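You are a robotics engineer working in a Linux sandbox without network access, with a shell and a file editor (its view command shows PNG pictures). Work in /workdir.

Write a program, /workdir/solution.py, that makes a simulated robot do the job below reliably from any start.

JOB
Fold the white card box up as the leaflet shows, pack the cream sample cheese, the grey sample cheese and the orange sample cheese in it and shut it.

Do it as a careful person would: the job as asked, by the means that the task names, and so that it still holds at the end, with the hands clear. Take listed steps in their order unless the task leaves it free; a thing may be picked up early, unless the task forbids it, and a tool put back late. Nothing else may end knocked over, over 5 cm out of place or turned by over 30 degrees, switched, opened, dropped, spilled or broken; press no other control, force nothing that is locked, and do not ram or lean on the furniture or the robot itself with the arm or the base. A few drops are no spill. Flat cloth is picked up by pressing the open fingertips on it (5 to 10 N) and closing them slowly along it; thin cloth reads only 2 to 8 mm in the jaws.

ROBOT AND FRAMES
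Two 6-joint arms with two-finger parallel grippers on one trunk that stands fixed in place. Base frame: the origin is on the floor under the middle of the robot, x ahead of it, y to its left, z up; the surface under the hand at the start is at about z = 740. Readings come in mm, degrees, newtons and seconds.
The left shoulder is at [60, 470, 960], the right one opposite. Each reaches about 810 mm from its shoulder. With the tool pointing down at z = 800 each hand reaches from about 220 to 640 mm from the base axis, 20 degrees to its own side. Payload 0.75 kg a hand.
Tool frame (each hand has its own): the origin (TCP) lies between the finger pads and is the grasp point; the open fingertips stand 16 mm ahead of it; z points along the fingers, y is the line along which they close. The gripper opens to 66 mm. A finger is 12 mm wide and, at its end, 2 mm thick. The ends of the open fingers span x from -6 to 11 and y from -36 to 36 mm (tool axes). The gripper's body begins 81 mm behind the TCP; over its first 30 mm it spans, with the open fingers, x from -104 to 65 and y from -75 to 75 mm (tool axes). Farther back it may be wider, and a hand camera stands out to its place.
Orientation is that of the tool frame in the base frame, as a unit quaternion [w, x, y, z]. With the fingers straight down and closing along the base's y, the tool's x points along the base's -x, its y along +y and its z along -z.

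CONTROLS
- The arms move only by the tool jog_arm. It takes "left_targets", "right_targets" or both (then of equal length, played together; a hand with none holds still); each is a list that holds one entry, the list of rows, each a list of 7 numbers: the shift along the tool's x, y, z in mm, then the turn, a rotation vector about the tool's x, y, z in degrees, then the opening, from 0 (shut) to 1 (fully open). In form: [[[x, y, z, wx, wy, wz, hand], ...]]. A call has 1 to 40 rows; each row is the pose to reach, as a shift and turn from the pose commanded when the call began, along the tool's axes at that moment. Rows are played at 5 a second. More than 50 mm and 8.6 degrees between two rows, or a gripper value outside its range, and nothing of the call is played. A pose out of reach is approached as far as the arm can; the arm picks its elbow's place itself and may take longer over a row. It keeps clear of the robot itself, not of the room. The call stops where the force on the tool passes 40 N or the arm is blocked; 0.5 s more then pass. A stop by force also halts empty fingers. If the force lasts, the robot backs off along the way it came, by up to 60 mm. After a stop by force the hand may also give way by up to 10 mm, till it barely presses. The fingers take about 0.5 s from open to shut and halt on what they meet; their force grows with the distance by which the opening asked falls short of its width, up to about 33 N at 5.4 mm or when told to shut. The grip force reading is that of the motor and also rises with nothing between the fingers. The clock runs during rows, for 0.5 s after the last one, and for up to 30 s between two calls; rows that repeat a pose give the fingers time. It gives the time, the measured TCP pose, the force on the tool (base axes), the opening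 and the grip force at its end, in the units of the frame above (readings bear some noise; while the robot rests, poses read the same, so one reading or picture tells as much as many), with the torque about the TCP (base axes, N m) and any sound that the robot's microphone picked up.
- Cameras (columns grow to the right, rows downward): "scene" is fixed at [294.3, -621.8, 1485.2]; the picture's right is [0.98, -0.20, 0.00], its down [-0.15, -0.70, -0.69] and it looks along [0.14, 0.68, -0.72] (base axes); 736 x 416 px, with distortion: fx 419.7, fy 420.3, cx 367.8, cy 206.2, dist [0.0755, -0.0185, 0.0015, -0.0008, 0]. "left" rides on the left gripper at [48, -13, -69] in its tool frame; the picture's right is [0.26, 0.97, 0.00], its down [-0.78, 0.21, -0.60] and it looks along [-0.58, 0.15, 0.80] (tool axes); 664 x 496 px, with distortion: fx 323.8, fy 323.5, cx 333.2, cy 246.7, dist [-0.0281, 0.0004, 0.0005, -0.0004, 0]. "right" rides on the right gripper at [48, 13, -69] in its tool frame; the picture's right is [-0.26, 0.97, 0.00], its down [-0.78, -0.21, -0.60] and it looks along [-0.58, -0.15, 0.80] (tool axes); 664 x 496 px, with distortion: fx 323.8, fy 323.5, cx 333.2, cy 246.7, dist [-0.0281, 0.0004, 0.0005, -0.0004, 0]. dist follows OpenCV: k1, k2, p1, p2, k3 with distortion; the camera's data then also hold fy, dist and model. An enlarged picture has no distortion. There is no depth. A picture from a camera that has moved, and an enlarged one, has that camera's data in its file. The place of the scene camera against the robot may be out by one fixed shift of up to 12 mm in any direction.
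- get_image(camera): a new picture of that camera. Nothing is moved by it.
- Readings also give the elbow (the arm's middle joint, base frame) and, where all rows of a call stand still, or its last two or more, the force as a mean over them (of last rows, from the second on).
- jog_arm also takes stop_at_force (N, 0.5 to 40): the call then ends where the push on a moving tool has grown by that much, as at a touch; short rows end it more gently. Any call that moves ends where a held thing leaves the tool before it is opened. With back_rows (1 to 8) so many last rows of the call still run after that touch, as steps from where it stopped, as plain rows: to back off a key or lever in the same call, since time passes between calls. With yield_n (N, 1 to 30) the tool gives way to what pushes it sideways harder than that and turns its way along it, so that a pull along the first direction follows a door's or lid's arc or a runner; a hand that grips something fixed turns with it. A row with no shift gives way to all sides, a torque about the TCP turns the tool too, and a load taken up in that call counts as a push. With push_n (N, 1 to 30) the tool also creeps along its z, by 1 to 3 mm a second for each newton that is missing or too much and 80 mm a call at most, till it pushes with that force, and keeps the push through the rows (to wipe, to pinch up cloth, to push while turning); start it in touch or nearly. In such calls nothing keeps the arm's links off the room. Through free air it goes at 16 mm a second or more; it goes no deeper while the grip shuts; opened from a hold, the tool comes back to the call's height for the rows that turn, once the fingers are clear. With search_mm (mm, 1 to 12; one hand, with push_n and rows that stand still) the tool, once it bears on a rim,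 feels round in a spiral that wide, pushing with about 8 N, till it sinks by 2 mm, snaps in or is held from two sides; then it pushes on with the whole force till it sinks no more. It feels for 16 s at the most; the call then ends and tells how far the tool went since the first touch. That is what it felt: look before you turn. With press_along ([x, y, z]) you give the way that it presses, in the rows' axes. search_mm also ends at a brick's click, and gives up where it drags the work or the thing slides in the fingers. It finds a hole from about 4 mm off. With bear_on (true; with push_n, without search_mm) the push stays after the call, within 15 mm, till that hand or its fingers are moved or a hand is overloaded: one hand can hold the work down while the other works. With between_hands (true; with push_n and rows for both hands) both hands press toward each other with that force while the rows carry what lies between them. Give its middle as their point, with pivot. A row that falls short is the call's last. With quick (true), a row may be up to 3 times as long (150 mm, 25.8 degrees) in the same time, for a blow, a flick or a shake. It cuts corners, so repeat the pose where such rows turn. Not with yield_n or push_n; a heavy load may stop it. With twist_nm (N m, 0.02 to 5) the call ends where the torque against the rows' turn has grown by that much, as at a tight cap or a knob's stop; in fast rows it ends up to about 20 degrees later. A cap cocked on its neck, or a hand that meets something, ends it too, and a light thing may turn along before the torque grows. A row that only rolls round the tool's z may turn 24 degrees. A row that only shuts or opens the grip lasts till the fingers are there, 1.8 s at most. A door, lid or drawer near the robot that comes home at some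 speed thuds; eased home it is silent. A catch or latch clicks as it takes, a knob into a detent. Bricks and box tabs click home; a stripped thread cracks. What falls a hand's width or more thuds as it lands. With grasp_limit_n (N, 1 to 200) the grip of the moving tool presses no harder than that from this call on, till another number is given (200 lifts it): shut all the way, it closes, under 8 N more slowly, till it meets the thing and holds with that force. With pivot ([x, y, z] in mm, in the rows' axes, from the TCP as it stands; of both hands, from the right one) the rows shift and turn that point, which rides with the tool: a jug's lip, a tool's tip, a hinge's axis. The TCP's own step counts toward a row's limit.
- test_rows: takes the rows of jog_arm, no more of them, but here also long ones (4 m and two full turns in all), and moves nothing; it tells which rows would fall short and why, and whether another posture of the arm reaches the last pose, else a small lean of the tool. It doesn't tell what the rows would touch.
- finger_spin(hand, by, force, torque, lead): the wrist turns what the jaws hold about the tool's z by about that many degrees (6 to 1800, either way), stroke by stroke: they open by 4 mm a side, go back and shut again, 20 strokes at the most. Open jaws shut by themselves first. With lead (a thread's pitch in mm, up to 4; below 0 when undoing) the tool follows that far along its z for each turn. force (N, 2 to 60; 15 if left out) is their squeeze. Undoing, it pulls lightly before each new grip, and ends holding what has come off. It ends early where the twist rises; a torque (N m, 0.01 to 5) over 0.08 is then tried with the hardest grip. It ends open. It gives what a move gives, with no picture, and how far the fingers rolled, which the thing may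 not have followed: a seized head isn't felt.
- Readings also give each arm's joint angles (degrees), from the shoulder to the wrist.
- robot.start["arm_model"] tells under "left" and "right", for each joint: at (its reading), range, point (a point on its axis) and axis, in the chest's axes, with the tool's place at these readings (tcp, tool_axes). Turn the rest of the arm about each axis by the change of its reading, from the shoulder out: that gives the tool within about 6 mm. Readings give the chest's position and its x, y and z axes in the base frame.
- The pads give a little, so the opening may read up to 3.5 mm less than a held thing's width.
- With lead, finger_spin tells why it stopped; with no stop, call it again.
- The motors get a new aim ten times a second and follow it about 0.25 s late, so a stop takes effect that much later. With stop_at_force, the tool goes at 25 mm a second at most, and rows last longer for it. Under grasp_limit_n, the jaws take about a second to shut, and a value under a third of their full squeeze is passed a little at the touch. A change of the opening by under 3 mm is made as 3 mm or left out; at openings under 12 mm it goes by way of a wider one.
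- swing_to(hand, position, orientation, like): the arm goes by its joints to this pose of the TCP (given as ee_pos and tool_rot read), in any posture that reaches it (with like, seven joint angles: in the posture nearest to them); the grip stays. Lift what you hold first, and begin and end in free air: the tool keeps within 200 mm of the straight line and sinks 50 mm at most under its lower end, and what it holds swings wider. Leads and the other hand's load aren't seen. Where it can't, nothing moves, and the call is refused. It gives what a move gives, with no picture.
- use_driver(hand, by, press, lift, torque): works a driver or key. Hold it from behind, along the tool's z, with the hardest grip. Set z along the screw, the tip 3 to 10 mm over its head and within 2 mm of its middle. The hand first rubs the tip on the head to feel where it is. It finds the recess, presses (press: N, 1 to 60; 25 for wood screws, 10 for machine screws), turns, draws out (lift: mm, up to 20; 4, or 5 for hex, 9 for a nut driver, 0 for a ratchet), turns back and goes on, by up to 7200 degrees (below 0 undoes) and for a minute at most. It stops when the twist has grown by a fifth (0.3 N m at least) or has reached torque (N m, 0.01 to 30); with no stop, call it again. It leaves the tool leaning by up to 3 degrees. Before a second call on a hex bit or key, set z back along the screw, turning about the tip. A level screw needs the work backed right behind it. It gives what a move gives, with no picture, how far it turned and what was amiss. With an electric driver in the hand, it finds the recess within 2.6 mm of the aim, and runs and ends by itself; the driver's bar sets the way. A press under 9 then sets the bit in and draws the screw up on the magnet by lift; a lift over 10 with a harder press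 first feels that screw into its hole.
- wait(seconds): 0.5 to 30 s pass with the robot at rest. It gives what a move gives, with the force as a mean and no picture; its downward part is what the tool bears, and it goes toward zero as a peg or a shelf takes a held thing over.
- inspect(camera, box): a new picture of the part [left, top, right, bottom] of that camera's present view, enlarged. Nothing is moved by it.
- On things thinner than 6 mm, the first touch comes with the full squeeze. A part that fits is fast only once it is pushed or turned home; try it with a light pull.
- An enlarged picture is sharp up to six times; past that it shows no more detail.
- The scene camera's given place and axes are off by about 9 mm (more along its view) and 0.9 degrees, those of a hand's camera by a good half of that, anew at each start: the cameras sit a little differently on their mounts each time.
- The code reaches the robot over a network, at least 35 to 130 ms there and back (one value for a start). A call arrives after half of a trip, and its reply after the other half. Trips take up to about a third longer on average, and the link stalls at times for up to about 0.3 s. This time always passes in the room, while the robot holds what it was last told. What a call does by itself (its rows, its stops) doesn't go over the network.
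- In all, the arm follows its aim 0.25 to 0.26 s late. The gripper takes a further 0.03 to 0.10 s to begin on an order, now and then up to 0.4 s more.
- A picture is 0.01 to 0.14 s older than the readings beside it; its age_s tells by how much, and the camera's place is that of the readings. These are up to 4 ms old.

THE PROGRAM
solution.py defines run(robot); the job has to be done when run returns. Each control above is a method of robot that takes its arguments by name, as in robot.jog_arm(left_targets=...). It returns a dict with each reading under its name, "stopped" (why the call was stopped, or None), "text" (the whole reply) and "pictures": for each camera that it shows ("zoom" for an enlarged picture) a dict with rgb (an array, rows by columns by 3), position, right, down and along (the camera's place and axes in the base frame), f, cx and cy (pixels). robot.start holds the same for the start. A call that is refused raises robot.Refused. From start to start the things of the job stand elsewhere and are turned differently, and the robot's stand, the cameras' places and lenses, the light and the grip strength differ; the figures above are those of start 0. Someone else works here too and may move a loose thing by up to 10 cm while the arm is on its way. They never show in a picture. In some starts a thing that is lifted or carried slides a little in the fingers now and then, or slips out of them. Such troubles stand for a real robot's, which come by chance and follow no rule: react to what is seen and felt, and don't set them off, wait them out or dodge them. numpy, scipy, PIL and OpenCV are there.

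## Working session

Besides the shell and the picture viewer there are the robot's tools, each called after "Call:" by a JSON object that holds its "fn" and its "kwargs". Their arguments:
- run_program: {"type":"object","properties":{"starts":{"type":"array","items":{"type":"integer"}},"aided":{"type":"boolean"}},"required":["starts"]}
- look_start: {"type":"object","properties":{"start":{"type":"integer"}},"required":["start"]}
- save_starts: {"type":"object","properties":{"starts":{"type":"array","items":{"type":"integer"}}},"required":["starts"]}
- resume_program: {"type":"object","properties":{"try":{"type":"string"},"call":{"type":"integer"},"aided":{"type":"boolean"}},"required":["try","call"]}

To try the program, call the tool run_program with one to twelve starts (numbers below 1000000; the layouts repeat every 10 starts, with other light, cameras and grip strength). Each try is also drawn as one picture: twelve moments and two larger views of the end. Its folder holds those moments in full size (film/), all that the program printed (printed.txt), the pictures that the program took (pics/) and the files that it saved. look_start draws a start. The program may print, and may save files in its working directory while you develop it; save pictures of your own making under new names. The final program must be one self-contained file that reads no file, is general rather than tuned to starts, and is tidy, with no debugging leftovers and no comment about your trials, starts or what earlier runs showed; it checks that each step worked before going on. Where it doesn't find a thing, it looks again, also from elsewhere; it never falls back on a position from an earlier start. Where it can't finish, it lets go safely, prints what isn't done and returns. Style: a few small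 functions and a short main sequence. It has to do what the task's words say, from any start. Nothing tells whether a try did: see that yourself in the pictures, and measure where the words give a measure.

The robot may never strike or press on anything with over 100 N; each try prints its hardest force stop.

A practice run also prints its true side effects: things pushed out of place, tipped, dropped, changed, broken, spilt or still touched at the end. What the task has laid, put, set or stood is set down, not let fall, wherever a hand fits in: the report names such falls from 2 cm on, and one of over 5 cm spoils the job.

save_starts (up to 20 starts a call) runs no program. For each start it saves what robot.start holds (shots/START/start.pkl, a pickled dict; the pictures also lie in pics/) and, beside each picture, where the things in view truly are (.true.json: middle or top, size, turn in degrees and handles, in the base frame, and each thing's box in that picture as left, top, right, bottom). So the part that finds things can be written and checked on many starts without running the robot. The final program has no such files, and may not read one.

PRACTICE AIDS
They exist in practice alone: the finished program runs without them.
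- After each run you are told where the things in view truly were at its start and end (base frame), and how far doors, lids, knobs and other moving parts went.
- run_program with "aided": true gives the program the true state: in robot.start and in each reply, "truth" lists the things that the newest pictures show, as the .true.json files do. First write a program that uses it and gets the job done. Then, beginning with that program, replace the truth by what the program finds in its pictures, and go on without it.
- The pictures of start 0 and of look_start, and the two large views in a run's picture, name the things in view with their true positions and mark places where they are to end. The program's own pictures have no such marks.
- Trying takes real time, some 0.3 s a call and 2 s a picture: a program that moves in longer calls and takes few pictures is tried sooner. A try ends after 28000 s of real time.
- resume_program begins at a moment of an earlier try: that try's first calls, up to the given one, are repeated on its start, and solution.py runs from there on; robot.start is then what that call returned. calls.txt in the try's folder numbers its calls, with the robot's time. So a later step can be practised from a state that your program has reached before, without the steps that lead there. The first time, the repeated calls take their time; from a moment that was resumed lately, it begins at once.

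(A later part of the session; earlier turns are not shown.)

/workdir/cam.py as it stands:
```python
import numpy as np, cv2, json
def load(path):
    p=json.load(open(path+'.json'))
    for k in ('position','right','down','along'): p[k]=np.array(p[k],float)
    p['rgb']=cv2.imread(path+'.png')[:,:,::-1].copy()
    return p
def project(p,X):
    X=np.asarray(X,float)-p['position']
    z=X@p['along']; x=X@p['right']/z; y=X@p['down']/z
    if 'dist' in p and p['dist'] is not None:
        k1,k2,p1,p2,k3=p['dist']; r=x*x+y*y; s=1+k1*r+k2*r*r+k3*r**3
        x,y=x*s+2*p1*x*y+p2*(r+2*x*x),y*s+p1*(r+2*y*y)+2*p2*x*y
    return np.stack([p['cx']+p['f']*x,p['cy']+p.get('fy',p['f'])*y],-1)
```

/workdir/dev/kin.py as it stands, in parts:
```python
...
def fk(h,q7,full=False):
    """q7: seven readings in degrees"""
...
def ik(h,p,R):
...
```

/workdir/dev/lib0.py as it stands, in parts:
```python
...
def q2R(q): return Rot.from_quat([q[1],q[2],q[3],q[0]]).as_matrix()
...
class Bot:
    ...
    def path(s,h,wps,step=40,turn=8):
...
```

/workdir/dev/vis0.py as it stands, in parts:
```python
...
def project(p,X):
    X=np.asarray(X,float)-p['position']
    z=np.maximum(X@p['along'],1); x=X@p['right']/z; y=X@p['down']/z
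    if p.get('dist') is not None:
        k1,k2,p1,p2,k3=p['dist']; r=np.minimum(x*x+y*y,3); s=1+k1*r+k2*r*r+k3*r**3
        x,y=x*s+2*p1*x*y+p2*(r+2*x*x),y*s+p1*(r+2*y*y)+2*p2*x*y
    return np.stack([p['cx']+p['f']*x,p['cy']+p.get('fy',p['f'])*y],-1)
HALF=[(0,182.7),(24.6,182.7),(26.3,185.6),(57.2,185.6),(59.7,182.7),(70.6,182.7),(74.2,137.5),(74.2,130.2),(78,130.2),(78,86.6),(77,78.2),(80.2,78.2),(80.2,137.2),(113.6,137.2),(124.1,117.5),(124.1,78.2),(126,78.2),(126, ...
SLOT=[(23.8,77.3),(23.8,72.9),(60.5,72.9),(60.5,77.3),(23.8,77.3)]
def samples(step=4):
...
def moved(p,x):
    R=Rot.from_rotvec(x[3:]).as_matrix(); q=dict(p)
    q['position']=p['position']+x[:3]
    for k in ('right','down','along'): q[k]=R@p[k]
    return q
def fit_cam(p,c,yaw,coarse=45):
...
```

View /workdir/v/a.png

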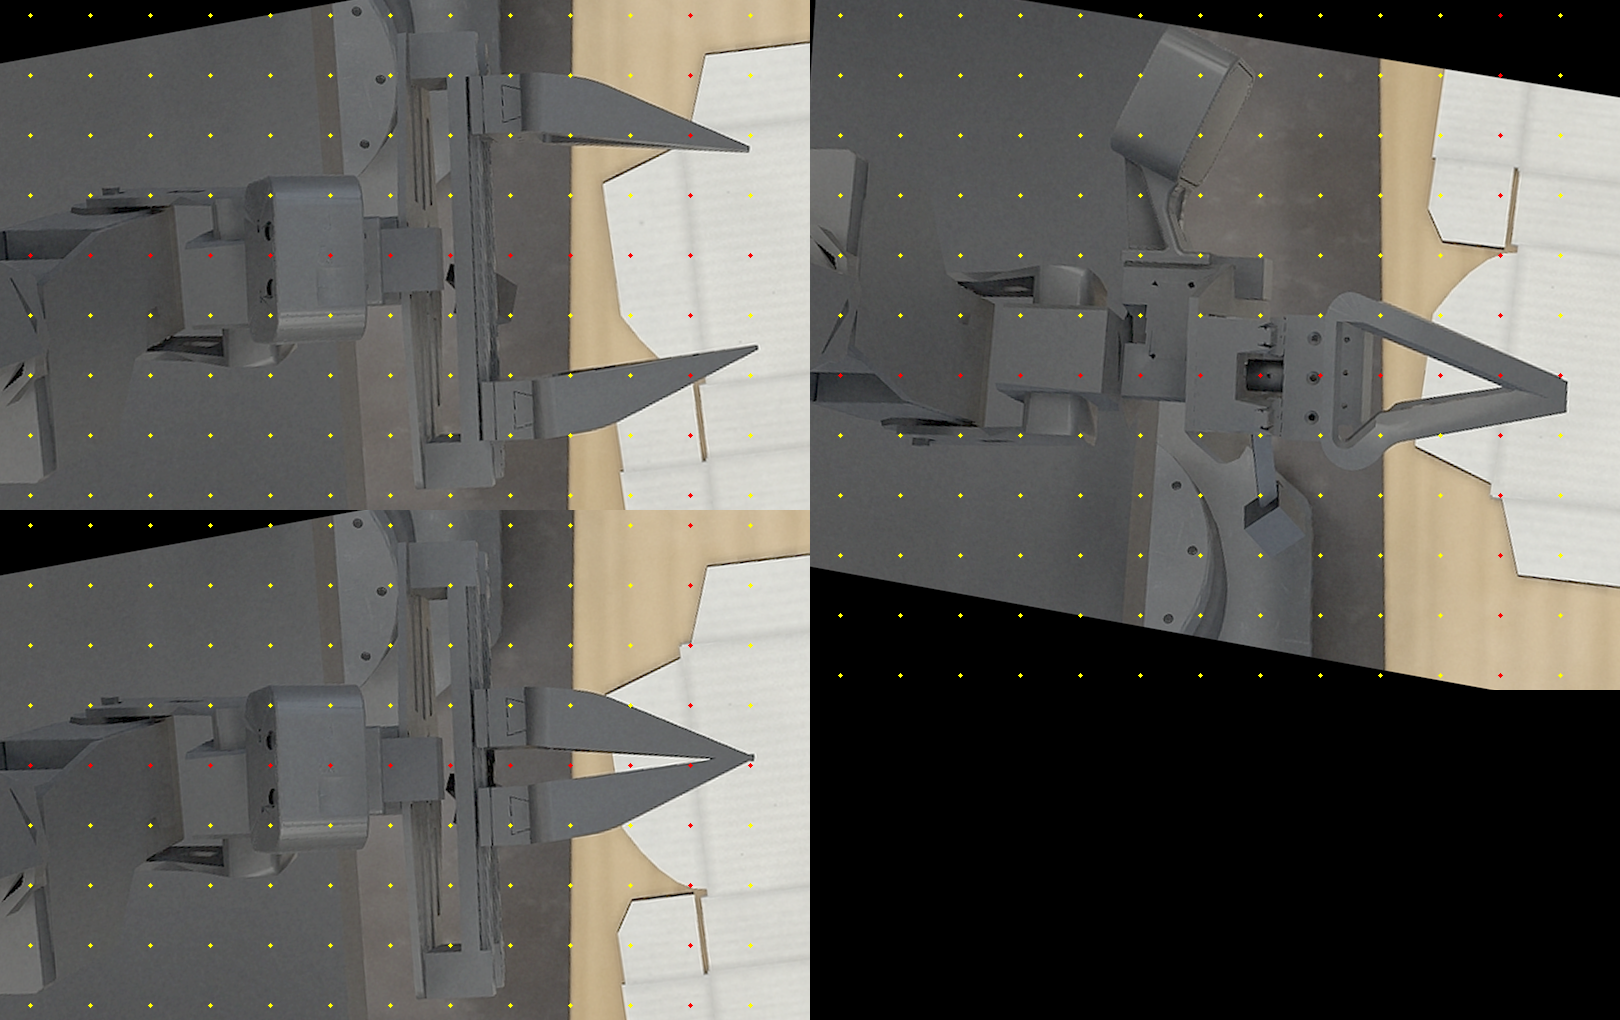

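```bash
cd /workdir; cat > dev/t2.py <<'E'
import sys,pickle; sys.path.insert(0,'dev')
from kin import *; from vis0 import *; from lib0 import q2R
np.set_printoptions(precision=2,suppress=True,linewidth=200)
log=pickle.load(open('runs/005_start0/log.pkl','rb')); out=[]; prev=None; I=[0,1,3,4,5,6]
for h,r,cmd,pic in log:
    q=np.array(r[h+'_joint angles'])[I]; qc=ik(h,cmd[0],cmd[1])[I]
    p1,n,m,uv,ok=fit_cam(pic,[449,17,741.5],-8)
    if prev is not None and h=='left': print('dq',(qc-prev).round(1),'err',(q-qc).round(1),n,m.round(2))
    prev=qc; out.append((h,r,cmd,pic,p1,n,m))
pickle.dump(out,open('v/fit5.pkl','wb'))
E
python3 dev/t2.py
```

```text
dq [-0.6 -0.7  1.   3.5  0.7 -5.7] err [ 0.3  1.1 -0.8 -1.3  0.1  1.4] 215 0.28
dq [ 0.2  0.8 -0.3  3.   0.1 -0.1] err [ 0.1  0.3 -0.4 -0.9  0.   0.8] 222 0.26
dq [  1.1  -0.2  -1.3 -11.6   0.7  10.1] err [-0.4  0.6  0.3 -0.6 -0.   0. ] 204 0.35
dq [ -2.8  29.9 -65.9 -18.8  59.3 -57. ] err [-0.3  0.4 -0.8 -0.3  0.7  0.8] 346 0.26
dq [ 22.7  -4.7  10.  -26.2 -27.2  25.1] err [-0.   1.  -0.3 -0.1  1.  -0.8] 187 0.25
dq [ 2.  -8.5 14.2  1.1 22.8  8. ] err [-0.3  1.9 -0.9 -0.9  0.1 -0.2] 246 0.25
dq [ -6.8  11.6 -25.7   6.6  -4.2  11.7] err [ 0.   0.1  0.1 -0.7  0.5 -0.5] 230 0.24
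dq [-0.5 -2.4  4.   1.6 -2.3 -2.3] err [ 0.2  2.2 -1.4 -0.6  0.8  0.3] 228 0.25
dq [ 0.   1.3 -1.3 -0.5  1.4  3.1] err [ 0.1  0.8 -0.9 -0.6  0.9 -0.1] 231 0.25
dq [ 0.6 -1.5  2.3 -1.2 -3.5 -0.9] err [-0.3  2.3 -1.7 -0.6  1.2  0.2] 225 0.24
dq [ -9.2 -27.2  55.8  45.9 -34.   -5.1] err [ 0.3  1.7 -1.3 -1.9  0.3  1.2] 302 0.26
dq [  0.5  19.9 -40.2 -59.7  40.  101.1] err [ 0.2 -0.1  0.2 -0.1 -0.  -0.8] 132 0.22
dq [ 13.5 -17.5  38.   -2.9 -39.7 -26.6] err [-0.3  1.4 -0.8 -1.   0.7  1. ] 300 0.48
dq [-13.6  24.4 -53.6  15.   42.8  20.7] err [ 0.   0.  -0.1 -0.4  0.4 -0.4] 181 0.24
dq [ 0.2 -2.3  4.3 -1.  -0.3  1.1] err [-0.2  1.8 -0.9 -0.2  0.6 -0.3] 173 0.24
dq [-0.5  4.9 -9.3  0.9  3.9  0.1] err [ 0.3  0.2 -0.1 -0.4  0.2 -0.2] 177 0.25
dq [-0.4 -2.1  5.1 -0.5 -3.1 -3.1] err [ 0.3  2.4 -2.2 -0.3  1.2  0.7] 172 0.23
dq [ 13.3   0.9   4.7  13.3  -4.9 -67.1] err [-0.2  0.1  0.2 -1.   0.1  0.9] 174 0.24
dq [-15.2 -15.   23.7 -18.6 -26.9 -40. ] err [-0.   2.  -1.3 -0.5  1.   0.7] 261 0.26
dq [  0.9  12.8 -15.   26.5  15.3 103. ] err [ 0.4  0.5 -1.5 -0.9  0.9  0. ] 158 0.24
dq [  3.3 -20.9  36.9 -21.4 -29.8  15.6] err [-0.4  1.6 -1.1 -0.   0.6 -0.2] 217 0.25
dq [ 1.1 -0.8  1.8 -4.8 -0.2  5.7] err [-0.5  1.5 -1.1  0.2  0.3 -0.7] 216 0.29
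dq [-0.8  3.1 -6.6  3.1  4.2 -4.9] err [ 0.3 -0.1  0.7 -1.1 -0.3  1. ] 219 0.27
dq [-0.1 -2.2  4.4  3.4 -4.  -4. ] err [ 0.3  1.4 -1.  -0.8  0.7  0.8] 232 0.27
dq [  1.1  33.  -69.5   7.8  52.4 -59.8] err [-0.4  1.3 -2.3 -0.3  1.6  0.3] 179 0.25
dq [ 15.6 -27.1  46.3 -20.3 -13.9  23.1] err [-0.   1.7 -0.6 -0.3 -0.  -0.3] 326 0.27
dq [ -4.5  -1.6  20.3 -17.7 -11.6  49.4] err [ 0.1  0.6 -1.   0.   0.7 -0.6] 172 0.25
dq [ -16.8    8.7  -29.1   41.2   -1.6 -118.8] err [ 0.2  0.   0.3 -0.7 -0.1  0.7] 220 0.24
dq [ 0.1 -2.5  3.9 -1.3 -2.7  1.7] err [ 0.2  1.9 -1.2 -0.4  0.7 -0.2] 217 0.24
dq [-0.1  3.5 -6.4 -0.6  4.4 -1.8] err [ 0.3 -0.1  0.4 -0.4  0.1  0.7] 213 0.24
dq [ 0.  -2.6  6.2  3.2 -4.5 -2.6] err [ 0.3  1.7 -1.  -1.   0.6  0.9] 224 0.23
dq [-6.1 -6.2 17.1 23.5 -0.4 69.3] err [ 0.3  1.5 -1.1 -0.8  0.6  0. ] 245 0.2
dq [  4.3   4.8  -0.2   7.4 -18.7 -61.9] err [-0.4 -0.1 -0.5 -1.5  0.5  1.5] 207 0.25
dq [  3.3  -0.6  -6.1 -17.6  35.8  78. ] err [-0.1  0.2 -0.2 -0.6 -0.2 -0.1] 252 0.26
dq [ 21.6  -7.8  18.3 -77.4 -32.4 -23.4] err [-0.5  1.5 -0.9 -0.1  0.5 -0.2] 239 0.25
dq [ 0.5  0.6 -1.5  1.  -1.  -1.8] err [-0.2  0.9  0.1 -0.9  0.9  0.8] 225 0.25
dq [ 0.6  0.1  0.2 -0.7  2.2  4.1] err [-0.4  0.8 -0.4 -0.5  0.3 -0.5] 220 0.26
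dq [-2.8  0.8 -0.7  3.  -3.2 -7.4] err [-0.   0.2 -0.2 -0.4  0.8 -0. ] 219 0.22
dq [-10.7  21.4 -43.   64.1  44.    1.1] err [ 0.2  0.5 -0.7 -1.2  0.7 -0.1] 217 0.26
```

```bash
cd /workdir; cat > dev/t3.py <<'E'
import sys,pickle; sys.path.insert(0,'dev')
from kin import *; from vis0 import *; from lib0 import q2R
import vis0
from scipy.optimize import least_squares
np.set_printoptions(precision=2,suppress=True,linewidth=200)
D=pickle.load(open('v/fit5.pkl','rb'))
P0,N0=samples(); Rb=Rot.from_euler('z',-8,degrees=True).as_matrix(); c=np.array([449,17,741.5])
seg=[];k=0;names=[]
for line in (HALF,SLOT):
    for a,b in zip(line[:-1],line[1:]):
        L=np.linalg.norm(np.array(b)-a)
        if L<6: continue
        seg+=[k]*(2*int(L/4)); k+=1; names.append((a,b))
seg=np.array(seg)
P=P0@Rb.T+c; N=N0@Rb.T
def corr(p1):
    rgb=p1['rgb'].astype(np.float32); W=cv2.GaussianBlur(rgb[...,2],(0,0),.8); 
    dark=(cv2.GaussianBlur(rgb.max(2),(0,0),1)<60).astype(np.uint8); dark=cv2.dilate(cv2.morphologyEx(dark,cv2.MORPH_OPEN,np.ones((7,7))),np.ones((13,13))).astype(np.float32)
    look=lambda I,q: cv2.remap(I,q[...,0].astype(np.float32),q[...,1].astype(np.float32),cv2.INTER_LINEAR)
    q=project(p1,P); t=project(p1,P+np.cross([0,0,1],N))-q; n=np.stack([t[:,1],-t[:,0]],1); n/=np.linalg.norm(n,axis=1,keepdims=True)+1e-9
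    n*=np.sign(((project(p1,P+N)-q)*n).sum(1))[:,None]
    o=np.arange(-6,6.01,.25); Q=q[:,None]+o[None,:,None]*n[:,None]
    gx,gy=cv2.Sobel(W,-1,1,0)/8*(1-dark),cv2.Sobel(W,-1,0,1)/8*(1-dark)
    g=-(look(gx,Q)*n[:,:1]+look(gy,Q)*n[:,1:]); i=g.argmax(1); ok=(g.max(1)>8)&(i>0)&(i<len(o)-1)&(q>8).all(1)&(q<[656,488]).all(1)
    return np.where(ok)[0],(q+o[i][:,None]*n)[ok],n[ok]
C=[corr(d[4]) for d in D]
pickle.dump(C,open('v/corr5.pkl','wb'))
# free poses + shared intrinsics + outline offsets (Schur by alternation of linearised system)
ns=seg.max()+1
def resid(d,cr,x,intr,so,bias):
    p=moved(d[4],x); p['f']=p['f']*(1+intr[0]); p['fy']=p['fy']*(1+intr[0]+intr[1]); p['cx']+=intr[2]; p['cy']+=intr[3]; p['dist']=np.array(p['dist'])+[intr[4],0,0,0,0]
    i,u,n=cr; return ((project(p,P[i]+N[i]*so[seg[i]][:,None])-u)*n).sum(1)+bias
G=np.zeros(10+ns+1); X=[np.zeros(6) for d in D]
def un(G,h): k=0 if h=='left' else 5; return G[k:k+5],G[10:-1],G[-1]
for it in range(5):
    A=np.diag([1,1,1e-3,1e-3,1]*2+[10.]*ns+[1]); bb=-A@G; keep=[]; allr=[]
    for d,cr,x in zip(D,C,X):
        r=resid(d,cr,x,*un(G,d[0])); w=1/(1+(r/.7)**2); allr.append(r)
        Jx=np.stack([(resid(d,cr,x+e*1e-4,*un(G,d[0]))-r)/1e-4 for e in np.eye(6)],1)
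        Jg=np.stack([(resid(d,cr,x,*un(G+e*1e-4,d[0]))-r)/1e-4 for e in np.eye(len(G))],1)
        Hi=np.linalg.inv(Jx.T@(Jx*w[:,None])); B=Jx.T@(Jg*w[:,None]); gx=Jx.T@(w*r)
        A+=Jg.T@(Jg*w[:,None])-B.T@Hi@B; bb-=Jg.T@(w*r)-B.T@Hi@gx; keep.append((Hi,B,gx))
    dG=np.linalg.solve(A,bb); G+=dG
    for x,(Hi,B,gx) in zip(X,keep): x-=Hi@(gx+B@dG)
    print(np.median(np.abs(np.concatenate(allr))))
print('intr',G[:10]*[100,100,1,1,100,100,100,1,1,100],'bias',G[-1])
for nme,s in zip(names,G[10:-1]): print(nme,round(s,2),end='; ')
pickle.dump((G,X,[k[0] for k in keep]),open('v/ba5.pkl','wb'))
E
python3 dev/t3.py
```

```text
0.24999999958466085
0.1836470441179754
0.18123478541537216
0.18159886531668704
0.18183162878671788
intr [ 0.52  0.2  -1.63  0.28  0.03  0.56  0.14  0.03  0.37  0.03] bias -0.28789837767355514
((0, 182.7), (24.6, 182.7)) 1.05; ((26.3, 185.6), (57.2, 185.6)) 1.08; ((59.7, 182.7), (70.6, 182.7)) 0.98; ((70.6, 182.7), (74.2, 137.5)) -0.24; ((74.2, 137.5), (74.2, 130.2)) -0.52; ((78, 130.2), (78, 86.6)) -0.34; ((78, 86.6), (77, 78.2)) -0.54; ((80.2, 78.2), (80.2, 137.2)) 0.87; ((80.2, 137.2), (113.6, 137.2)) 0.65; ((113.6, 137.2), (124.1, 117.5)) -0.29; ((124.1, 117.5), (124.1, 78.2)) -0.72; ((126, 78.2), (126, -78.2)) -0.68; ((124.1, -78.2), (124.1, -113.5)) -0.58; ((124.1, -113.5), (114.3, -133.2)) -0.34; ((114.3, -133.2), (80.2, -133.2)) 0.84; ((80.2, -133.2), (80.2, -78.2)) 0.88; ((77, -78.2), (77, -130.2)) -0.42; ((73.3, -136), (81, -137.4)) -0.26; ((81, -137.4), (90, -142.8)) -0.86; ((90, -142.8), (97.7, -152)) -1.08; ((97.7, -152), (106.2, -165.5)) -0.85; ((106.2, -165.5), (114, -180.7)) -0.9; ((114, -180.7), (114, -260)) -0.91; ((114, -260), (73.6, -276)) -0.1; ((73.6, -276), (73.6, -283)) -0.6; ((67.9, -283), (56.4, -323.4)) -0.59; ((56.4, -323.4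), (0, -323.4)) 0.17; ((23.8, 72.9), (60.5, 72.9)) -0.11; ((60.5, 77.3), (23.8, 77.3)) 0.42; 
```

```bash
cd /workdir; cat > dev/t4.py <<'E'
import sys,pickle; sys.path.insert(0,'dev')
from kin import *; from vis0 import *; from lib0 import q2R
from scipy.optimize import least_squares
np.set_printoptions(precision=2,suppress=True,linewidth=200)
D=pickle.load(open('v/fit5.pkl','rb')); G,X,HI=pickle.load(open('v/ba5.pkl','rb')); I=[0,1,3,4,5,6]
ax=lambda p:np.stack([p['right'],p['down'],p['along']],1)
c=np.array([449,17,741.5])
def grav(J,p,R):
    # gravity torque on each joint, N m, rough masses
    (s,_),_,(e,_),(w,_),_,_=J
    ms=[(1,.8,s+.65*(e-s)),(2,.9,e+.55*(w-e)),(4,.9,w+.45*(p-w)-8*R[:,0])]
    return np.array([sum(np.cross(x-J[j][0],[0,0,-9.81*m])@J[j][1]/1000 for k,m,x in ms if k>=j or (k==4 and j==5)) for j in range(6)])
for h in ('left','right'):
    S=[];prev=None
    for d,x,Hi in zip(D,X,HI):
        if d[0]!=h: continue
        r=d[1]; q=np.array(r[h+'_joint angles']); _,_,J=fk(h,q,True); p,R=np.array(r[h+'_ee_pos']),q2R(r[h+'_tool_rot'])
        dq=np.zeros(6) if prev is None else (q-prev)[I]; prev=q
        pt=moved(d[4],x); cp=d[3]['position']
        y=np.r_[pt['position']-cp,Rot.from_matrix(ax(pt)@ax(d[3]).T).as_rotvec()]
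        Jq=np.stack([np.r_[np.cross(a,cp-o),a] for o,a in J],1)*np.pi/180
        Jm=np.block([[R,np.zeros((3,3))],[np.zeros((3,3)),R*np.pi/180]])
        Jb=np.zeros((6,6)); Jb[:3,:3]=np.eye(3)
        for k in range(3): Jb[:,3+k]=np.r_[np.cross(np.eye(3)[k],cp-c),np.eye(3)[k]]*np.pi/180
        S.append(dict(y=y,Jq=Jq,Jm=Jm,Jb=Jb,g=grav(J,p,R),dq=dq,q=q[I],Js=np.r_[cp-c,0,0,0][:,None]/100,Hi=Hi,lev=p+16*R[:,2]-cp,e=q[I]-ik(h,*d[2][:2])[I]))
    def fit(name,f,show=True):
        A=[f(s) for s in S]; Ws=[np.linalg.cholesky(np.linalg.inv(s['Hi']*1.0+np.diag([.5**2]*3+[np.radians(.15)**2]*3))).T for s in S]
        AA=np.vstack([w@a for w,a in zip(Ws,A)]); yy=np.concatenate([w@s['y'] for w,s in zip(Ws,S)])
        th=np.linalg.solve(AA.T@AA+np.eye(AA.shape[1])*.02,AA.T@yy)
        r=np.array([s['y']-a@th for s,a in zip(S,A)]); tip=np.array([x[:3]+np.cross(x[3:],s['lev']) for x,s in zip(r,S)])
        print(h,name,'tip rms',tip.std(0),'rot rms',np.degrees(r[:,3:].std(0)),'chi',np.sqrt(np.mean((AA@th-yy)**2)).round(2))
        if show: print('    ',th)
        return r
    fit('mount+off',lambda s:np.hstack([s['Jm'],s['Jq'],s['Js']]))
    fit('+base',lambda s:np.hstack([s['Jm'],s['Jq'],s['Js'],s['Jb']]))
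    fit('+grav',lambda s:np.hstack([s['Jm'],s['Jq'],s['Js'],(s['Jq']*s['g'])[:,1:5]]))
    fit('+base+grav',lambda s:np.hstack([s['Jm'],s['Jq'],s['Js'],s['Jb'],(s['Jq']*s['g'])[:,1:5]]))
    fit('+base+grav+dir',lambda s:np.hstack([s['Jm'],s['Jq'],s['Js'],s['Jb'],(s['Jq']*s['g'])[:,1:5],s['Jq']*np.clip(s['dq'],-1,1)]))
    fit('+base+grav+sgrav',lambda s:np.hstack([s['Jm'],s['Jq'],s['Js'],s['Jb'],(s['Jq']*s['g'])[:,1:5],(s['Jq']*np.tanh(s['g']/.05))[:,3:6]]))
    fit('+base+grav+gain',lambda s:np.hstack([s['Jm'],s['Jq'],s['Js'],s['Jb'],(s['Jq']*s['g'])[:,1:5],s['Jq']*s['q']/100]))
E
python3 dev/t4.py
```

```text
left mount+off tip rms [0.74 0.47 0.46] rot rms [0.15 0.15 0.16] chi 0.94
     [ 8.34  1.27  0.94  0.58 -0.11 -0.44 -0.85 -0.37  0.51  1.88 -0.27 -1.93 -0.67]
left +base tip rms [0.38 0.43 0.34] rot rms [0.13 0.14 0.16] chi 0.75
     [ 9.17  4.03  1.2   0.55 -0.06  2.75 -0.81 -0.02  0.07  1.88 -0.31  1.64 -0.83 -1.44  1.85  1.33  0.1   0.02 -0.35]
left +grav tip rms [0.64 0.48 0.36] rot rms [0.14 0.17 0.16] chi 0.88
     [ 8.05  0.82  1.64  0.56 -0.11 -1.1  -0.84 -0.61  0.13  1.9  -0.31 -2.6  -0.55  0.02  0.12  0.4   0.16]
left +base+grav tip rms [0.37 0.42 0.36] rot rms [0.12 0.12 0.16] chi 0.73
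     [ 8.92  3.38  1.99  0.54 -0.1   1.96 -0.82  0.41  0.15  1.89 -0.42  0.83 -0.78 -0.8   1.1   6.14 -0.16 -0.22 -0.35 -0.   -0.03  0.48  0.41]
left +base+grav+dir tip rms [0.38 0.39 0.35] rot rms [0.11 0.11 0.14] chi 0.67
     [ 8.8   2.74  2.07  0.55 -0.09  1.17 -0.81  0.28  0.2   1.88 -0.42  0.06 -0.72 -1.02  1.36  5.08 -0.09 -0.16 -0.36  0.   -0.04  0.27  0.4   0.   -0.03 -0.06 -0.09 -0.05 -0.06]
left +base+grav+sgrav tip rms [0.37 0.43 0.36] rot rms [0.12 0.12 0.16] chi 0.72
     [ 8.96  3.44  2.03  0.55 -0.11  2.02 -0.82  0.62  0.08  1.9  -0.44  0.89 -0.78 -0.64  0.92  7.48 -0.21 -0.28 -0.35 -0.01 -0.02  0.18  0.46  0.05 -0.03 -0.13]
left +base+grav+gain tip rms [0.36 0.41 0.36] rot rms [0.12 0.11 0.14] chi 0.69
     [ 9.21  3.11  2.48  0.55 -0.08  1.56 -1.23 -0.2   0.93  1.92 -0.14  0.44 -1.32 -0.07  0.32  6.66 -0.19 -0.31 -0.38  0.05 -0.12 -0.07  0.25  0.83 -0.31 -0.15 -0.58 -0.35 -0.09]
right mount+off tip rms [0.59 0.95 0.68] rot rms [0.12 0.18 0.15] chi 0.97
     [ 9.65  3.18 -5.55  0.53 -0.45  1.98 -0.37 -0.25  0.25  1.86 -0.89 -1.23  0.1 ]
right +base tip rms [0.47 0.48 0.39] rot rms [0.13 0.16 0.13] chi 0.68
     [ 9.86  0.31 -5.74  0.55 -0.29 -1.12 -0.31  0.32 -0.63  1.72 -0.8   1.67 -0.55 -3.04 -3.81  1.6   0.11  0.22 -0.29]
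right +grav tip rms [0.5  0.88 0.55] rot rms [0.12 0.16 0.14] chi 0.88
     [ 9.59  2.91 -4.93  0.55 -0.49  1.75 -0.36 -0.69 -0.33  1.86 -0.86 -1.    0.03  0.03  0.17  0.5   0.15]
right +base+grav tip rms [0.42 0.47 0.42] rot rms [0.13 0.14 0.13] chi 0.65
     [ 9.72  0.51 -4.85  0.53 -0.35 -0.79 -0.3   0.62 -1.02  1.7  -0.91  1.35 -0.45 -2.41 -3.01  5.29  0.28  0.06 -0.31 -0.01  0.12  0.37  0.37]
right +base+grav+dir tip rms [0.44 0.43 0.4 ] rot rms [0.12 0.12 0.11] chi 0.57
     [ 9.57  1.2  -4.74  0.51 -0.33  0.17 -0.29  0.59 -1.03  1.69 -0.88  0.34 -0.35 -2.38 -2.97  4.8   0.29  0.08 -0.36 -0.01  0.12  0.17  0.29 -0.02 -0.01 -0.04 -0.09 -0.07 -0.08]
right +base+grav+sgrav tip rms [0.42 0.47 0.43] rot rms [0.12 0.13 0.13] chi 0.62
     [ 9.73  0.57 -4.48  0.51 -0.36 -0.62 -0.3   0.91 -1.1   1.7  -1.    1.2  -0.44 -2.11 -2.64  7.91  0.38 -0.05 -0.29 -0.01  0.15  0.06  0.37  0.09  0.01 -0.26]
right +base+grav+gain tip rms [0.41 0.46 0.39] rot rms [0.13 0.13 0.12] chi 0.62
     [ 9.57  0.6  -4.86  0.5  -0.36 -0.62 -0.1   1.33 -1.66  1.7  -0.89  1.15 -0.1  -2.16 -2.67  6.5   0.37 -0.05 -0.32 -0.08  0.25 -0.04  0.36 -0.43  0.46 -0.02 -0.61 -0.04 -0.15]
```

```bash
cd /workdir; python3 -c "
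from cam import *
out=[]
for s in range(10):
  p=load(f'shots/{s}/pics/000_scene'); S=.42
  Y,X=np.meshgrid(np.arange(480,-480,-1/S),np.arange(900,150,-1/S))
  q=project(p,np.stack([X,Y,0*X+740],-1)).astype(np.float32)
  w=cv2.remap(p['rgb'],q[...,0],q[...,1],cv2.INTER_CUBIC)[:,:,::-1].copy()
  f=lambda x,y:(int((480-y)*S),int((900-x)*S))
  for x in range(200,900,100):
    for y in range(-400,500,100): cv2.circle(w,f(x,y),1,(0,0,255) if y==0 or x==400 else (255,0,0),-1)
  for y in (470,-470): cv2.circle(w,f(60,y),int(590*S),(0,200,0),1)
  cv2.putText(w,str(s),(5,20),0,.7,(0,255,255),2); out.append(w)
out+= [0*w]*2
cv2.imwrite('v/a.png',np.vstack([np.hstack(out[i:i+4]) for i in range(0,12,4)]))
"
```

```text
(no output)
```

View /workdir/v/a.png

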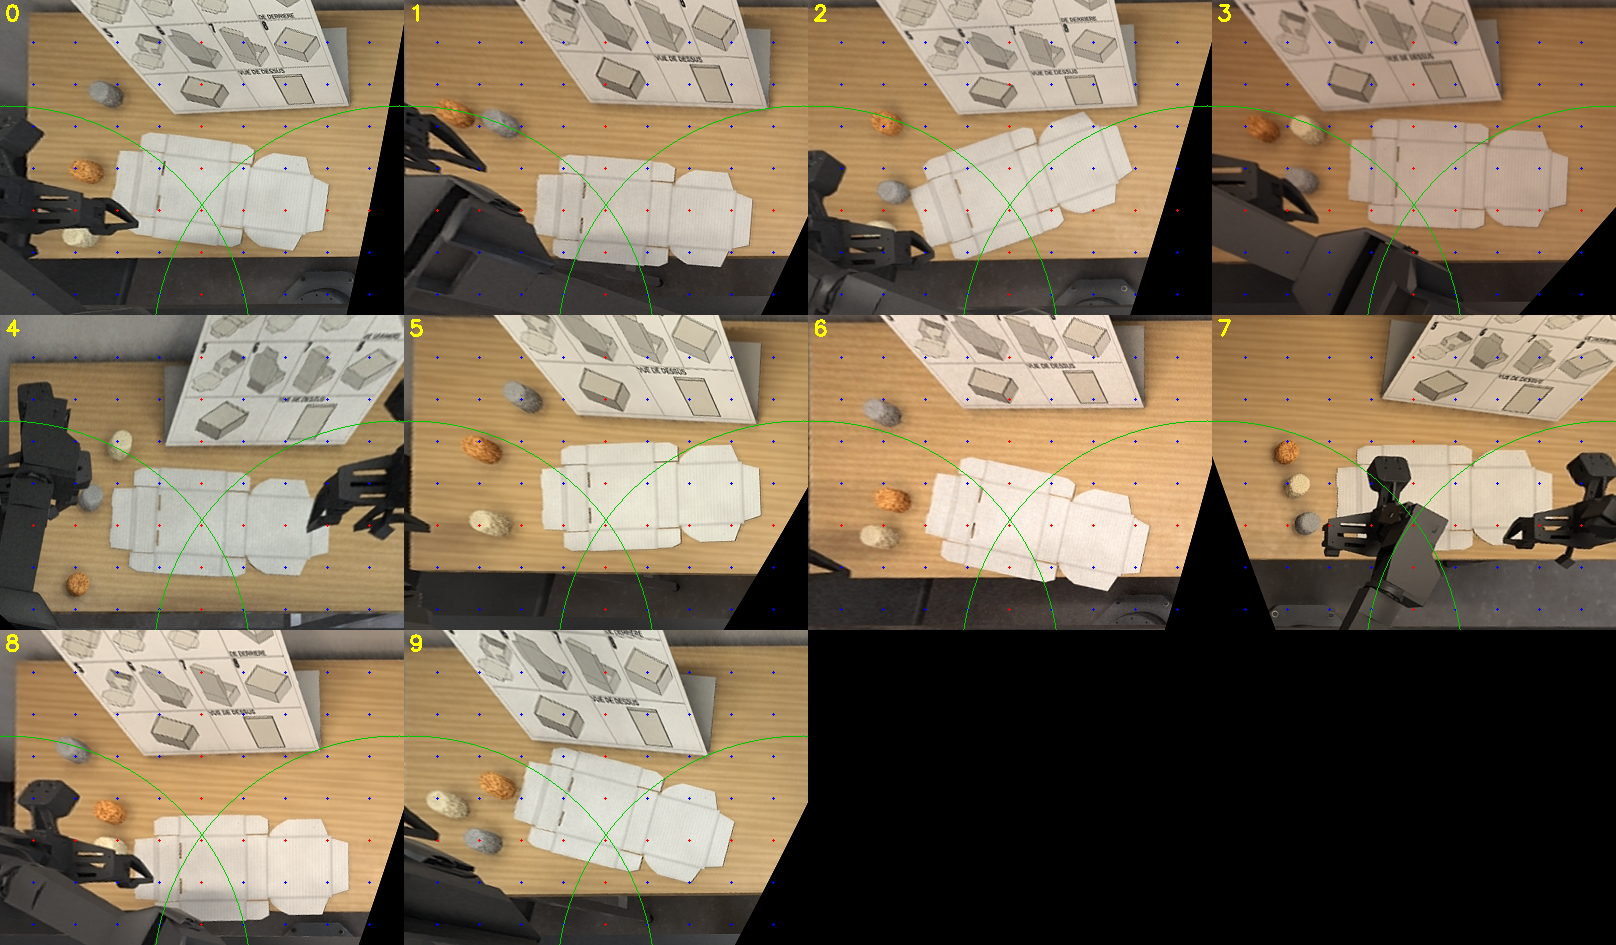

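```bash
cd /workdir; cat > dev/t5.py <<'E'
import sys,pickle; sys.path.insert(0,'dev')
from kin import *; from lib0 import q2R
from scipy.optimize import least_squares
np.set_printoptions(precision=2,suppress=True,linewidth=200)
I=[0,1,3,4,5,6]
def grav(J,p,R):
    (s,_),_,(e,_),(w,_),_,_=J
    ms=[(1,.8,s+.65*(e-s)),(2,.9,e+.55*(w-e)),(4,.9,w+.45*(p-w)-8*R[:,0])]
    return np.array([sum(np.cross(x-J[j][0],[0,0,-9.81*m])@J[j][1]/1000 for k,m,x in ms if k>=j or (k==4 and j==5)) for j in range(6)])
log=pickle.load(open('runs/005_start0/log.pkl','rb'))
for h in ('left','right'):
    L=[l for l in log if l[0]==h]; paths=[];E=[];G=[];TAU=[]
    for a,b in zip(L[:-1],L[1:]):
        (p0,R0,_),(p1,R1,_)=a[2],b[2]; rv=Rot.from_matrix(R0.T@R1).as_rotvec()
        paths.append(np.array([ik(h,p0+t*(p1-p0),R0@Rot.from_rotvec(t*rv).as_matrix())[I] for t in np.linspace(0,1,20)]))
        q=np.array(b[1][h+'_joint angles']); E.append(q[I]-paths[-1][-1]); p,R,J=fk(h,q,True); G.append(grav(J,p,R))
        F,T=np.array(b[1][h+'_ft_force']),np.array(b[1][h+'_ft_torque'])
        TAU.append([(np.cross((p-o)/1000,F)+T)@ax for o,ax in J])
    E=np.array(E);G=np.array(G);TAU=np.array(TAU)
    for j in range(6):
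        def model(t):
            d,b,g=t; x=paths[0][0][j]; out=[]
            for P,gg in zip(paths,G):
                for c in P[:,j]: x=np.clip(x,c-abs(d),c+abs(d))
                out.append(x-c+b+g*gg[j])
            return np.array(out)
        s=least_squares(lambda t:model(t)-E[:,j],[.5,0,0],loss='soft_l1',f_scale=.2)
        A=np.c_[TAU[:,j],np.ones(len(E)),G[:,j]]; k=np.linalg.lstsq(A,E[:,j],rcond=None)[0]
        print(h,j,'dead,bias,grav',s.x,'rms',s.fun.std().round(2),'raw',E[:,j].std().round(2),'g range',G[:,j].min().round(2),G[:,j].max().round(2),'| deg/Nm',k,(A@k-E[:,j]).std().round(2))
E
python3 dev/t5.py
```

```text
left 0 dead,bias,grav [ 0.27 -0.05  0.  ] rms 0.14 raw 0.28 g range 0.0 0.0 | deg/Nm [ 0.03 -0.01  0.  ] 0.28
left 1 dead,bias,grav [ 0.94 -1.66  0.28] rms 0.21 raw 0.77 g range 7.31 10.92 | deg/Nm [-0.22  0.81  0.03] 0.73
left 2 dead,bias,grav [ 0.53  1.24 -0.46] rms 0.48 raw 0.69 g range 3.38 4.35 | deg/Nm [ 0.13  2.01 -0.68] 0.49
left 3 dead,bias,grav [ 0.24 -0.58  0.78] rms 0.28 raw 0.43 g range -0.3 0.32 | deg/Nm [-0.69 -0.61  1.3 ] 0.32
left 4 dead,bias,grav [ 0.27  0.51 -0.34] rms 0.35 raw 0.42 g range -0.07 0.37 | deg/Nm [-0.03  0.48  0.16] 0.41
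left 5 dead,bias,grav [0.56 0.26 7.21] rms 0.26 raw 0.63 g range -0.04 0.03 | deg/Nm [4.4  0.28 9.85] 0.35
right 0 dead,bias,grav [0.2  0.01 0.  ] rms 0.14 raw 0.23 g range 0.0 0.0 | deg/Nm [ 0.12 -0.01  0.  ] 0.21
right 1 dead,bias,grav [ 0.86 -1.9   0.24] rms 0.19 raw 0.69 g range 6.42 10.63 | deg/Nm [-0.11  1.2  -0.08] 0.67
right 2 dead,bias,grav [ 0.58  1.77 -0.48] rms 0.36 raw 0.62 g range 3.58 4.24 | deg/Nm [ 0.16  4.48 -1.2 ] 0.37
right 3 dead,bias,grav [ 0.21  0.28 -0.68] rms 0.38 raw 0.43 g range -0.35 0.35 | deg/Nm [-0.28  0.19  0.03] 0.43
right 4 dead,bias,grav [0.26 0.03 0.44] rms 0.3 raw 0.4 g range -0.12 0.46 | deg/Nm [0.   0.   0.52] 0.39
right 5 dead,bias,grav [ 0.43 -0.1  -5.73] rms 0.27 raw 0.52 g range -0.03 0.04 | deg/Nm [ 3.5  -0.11 -0.48] 0.3
```

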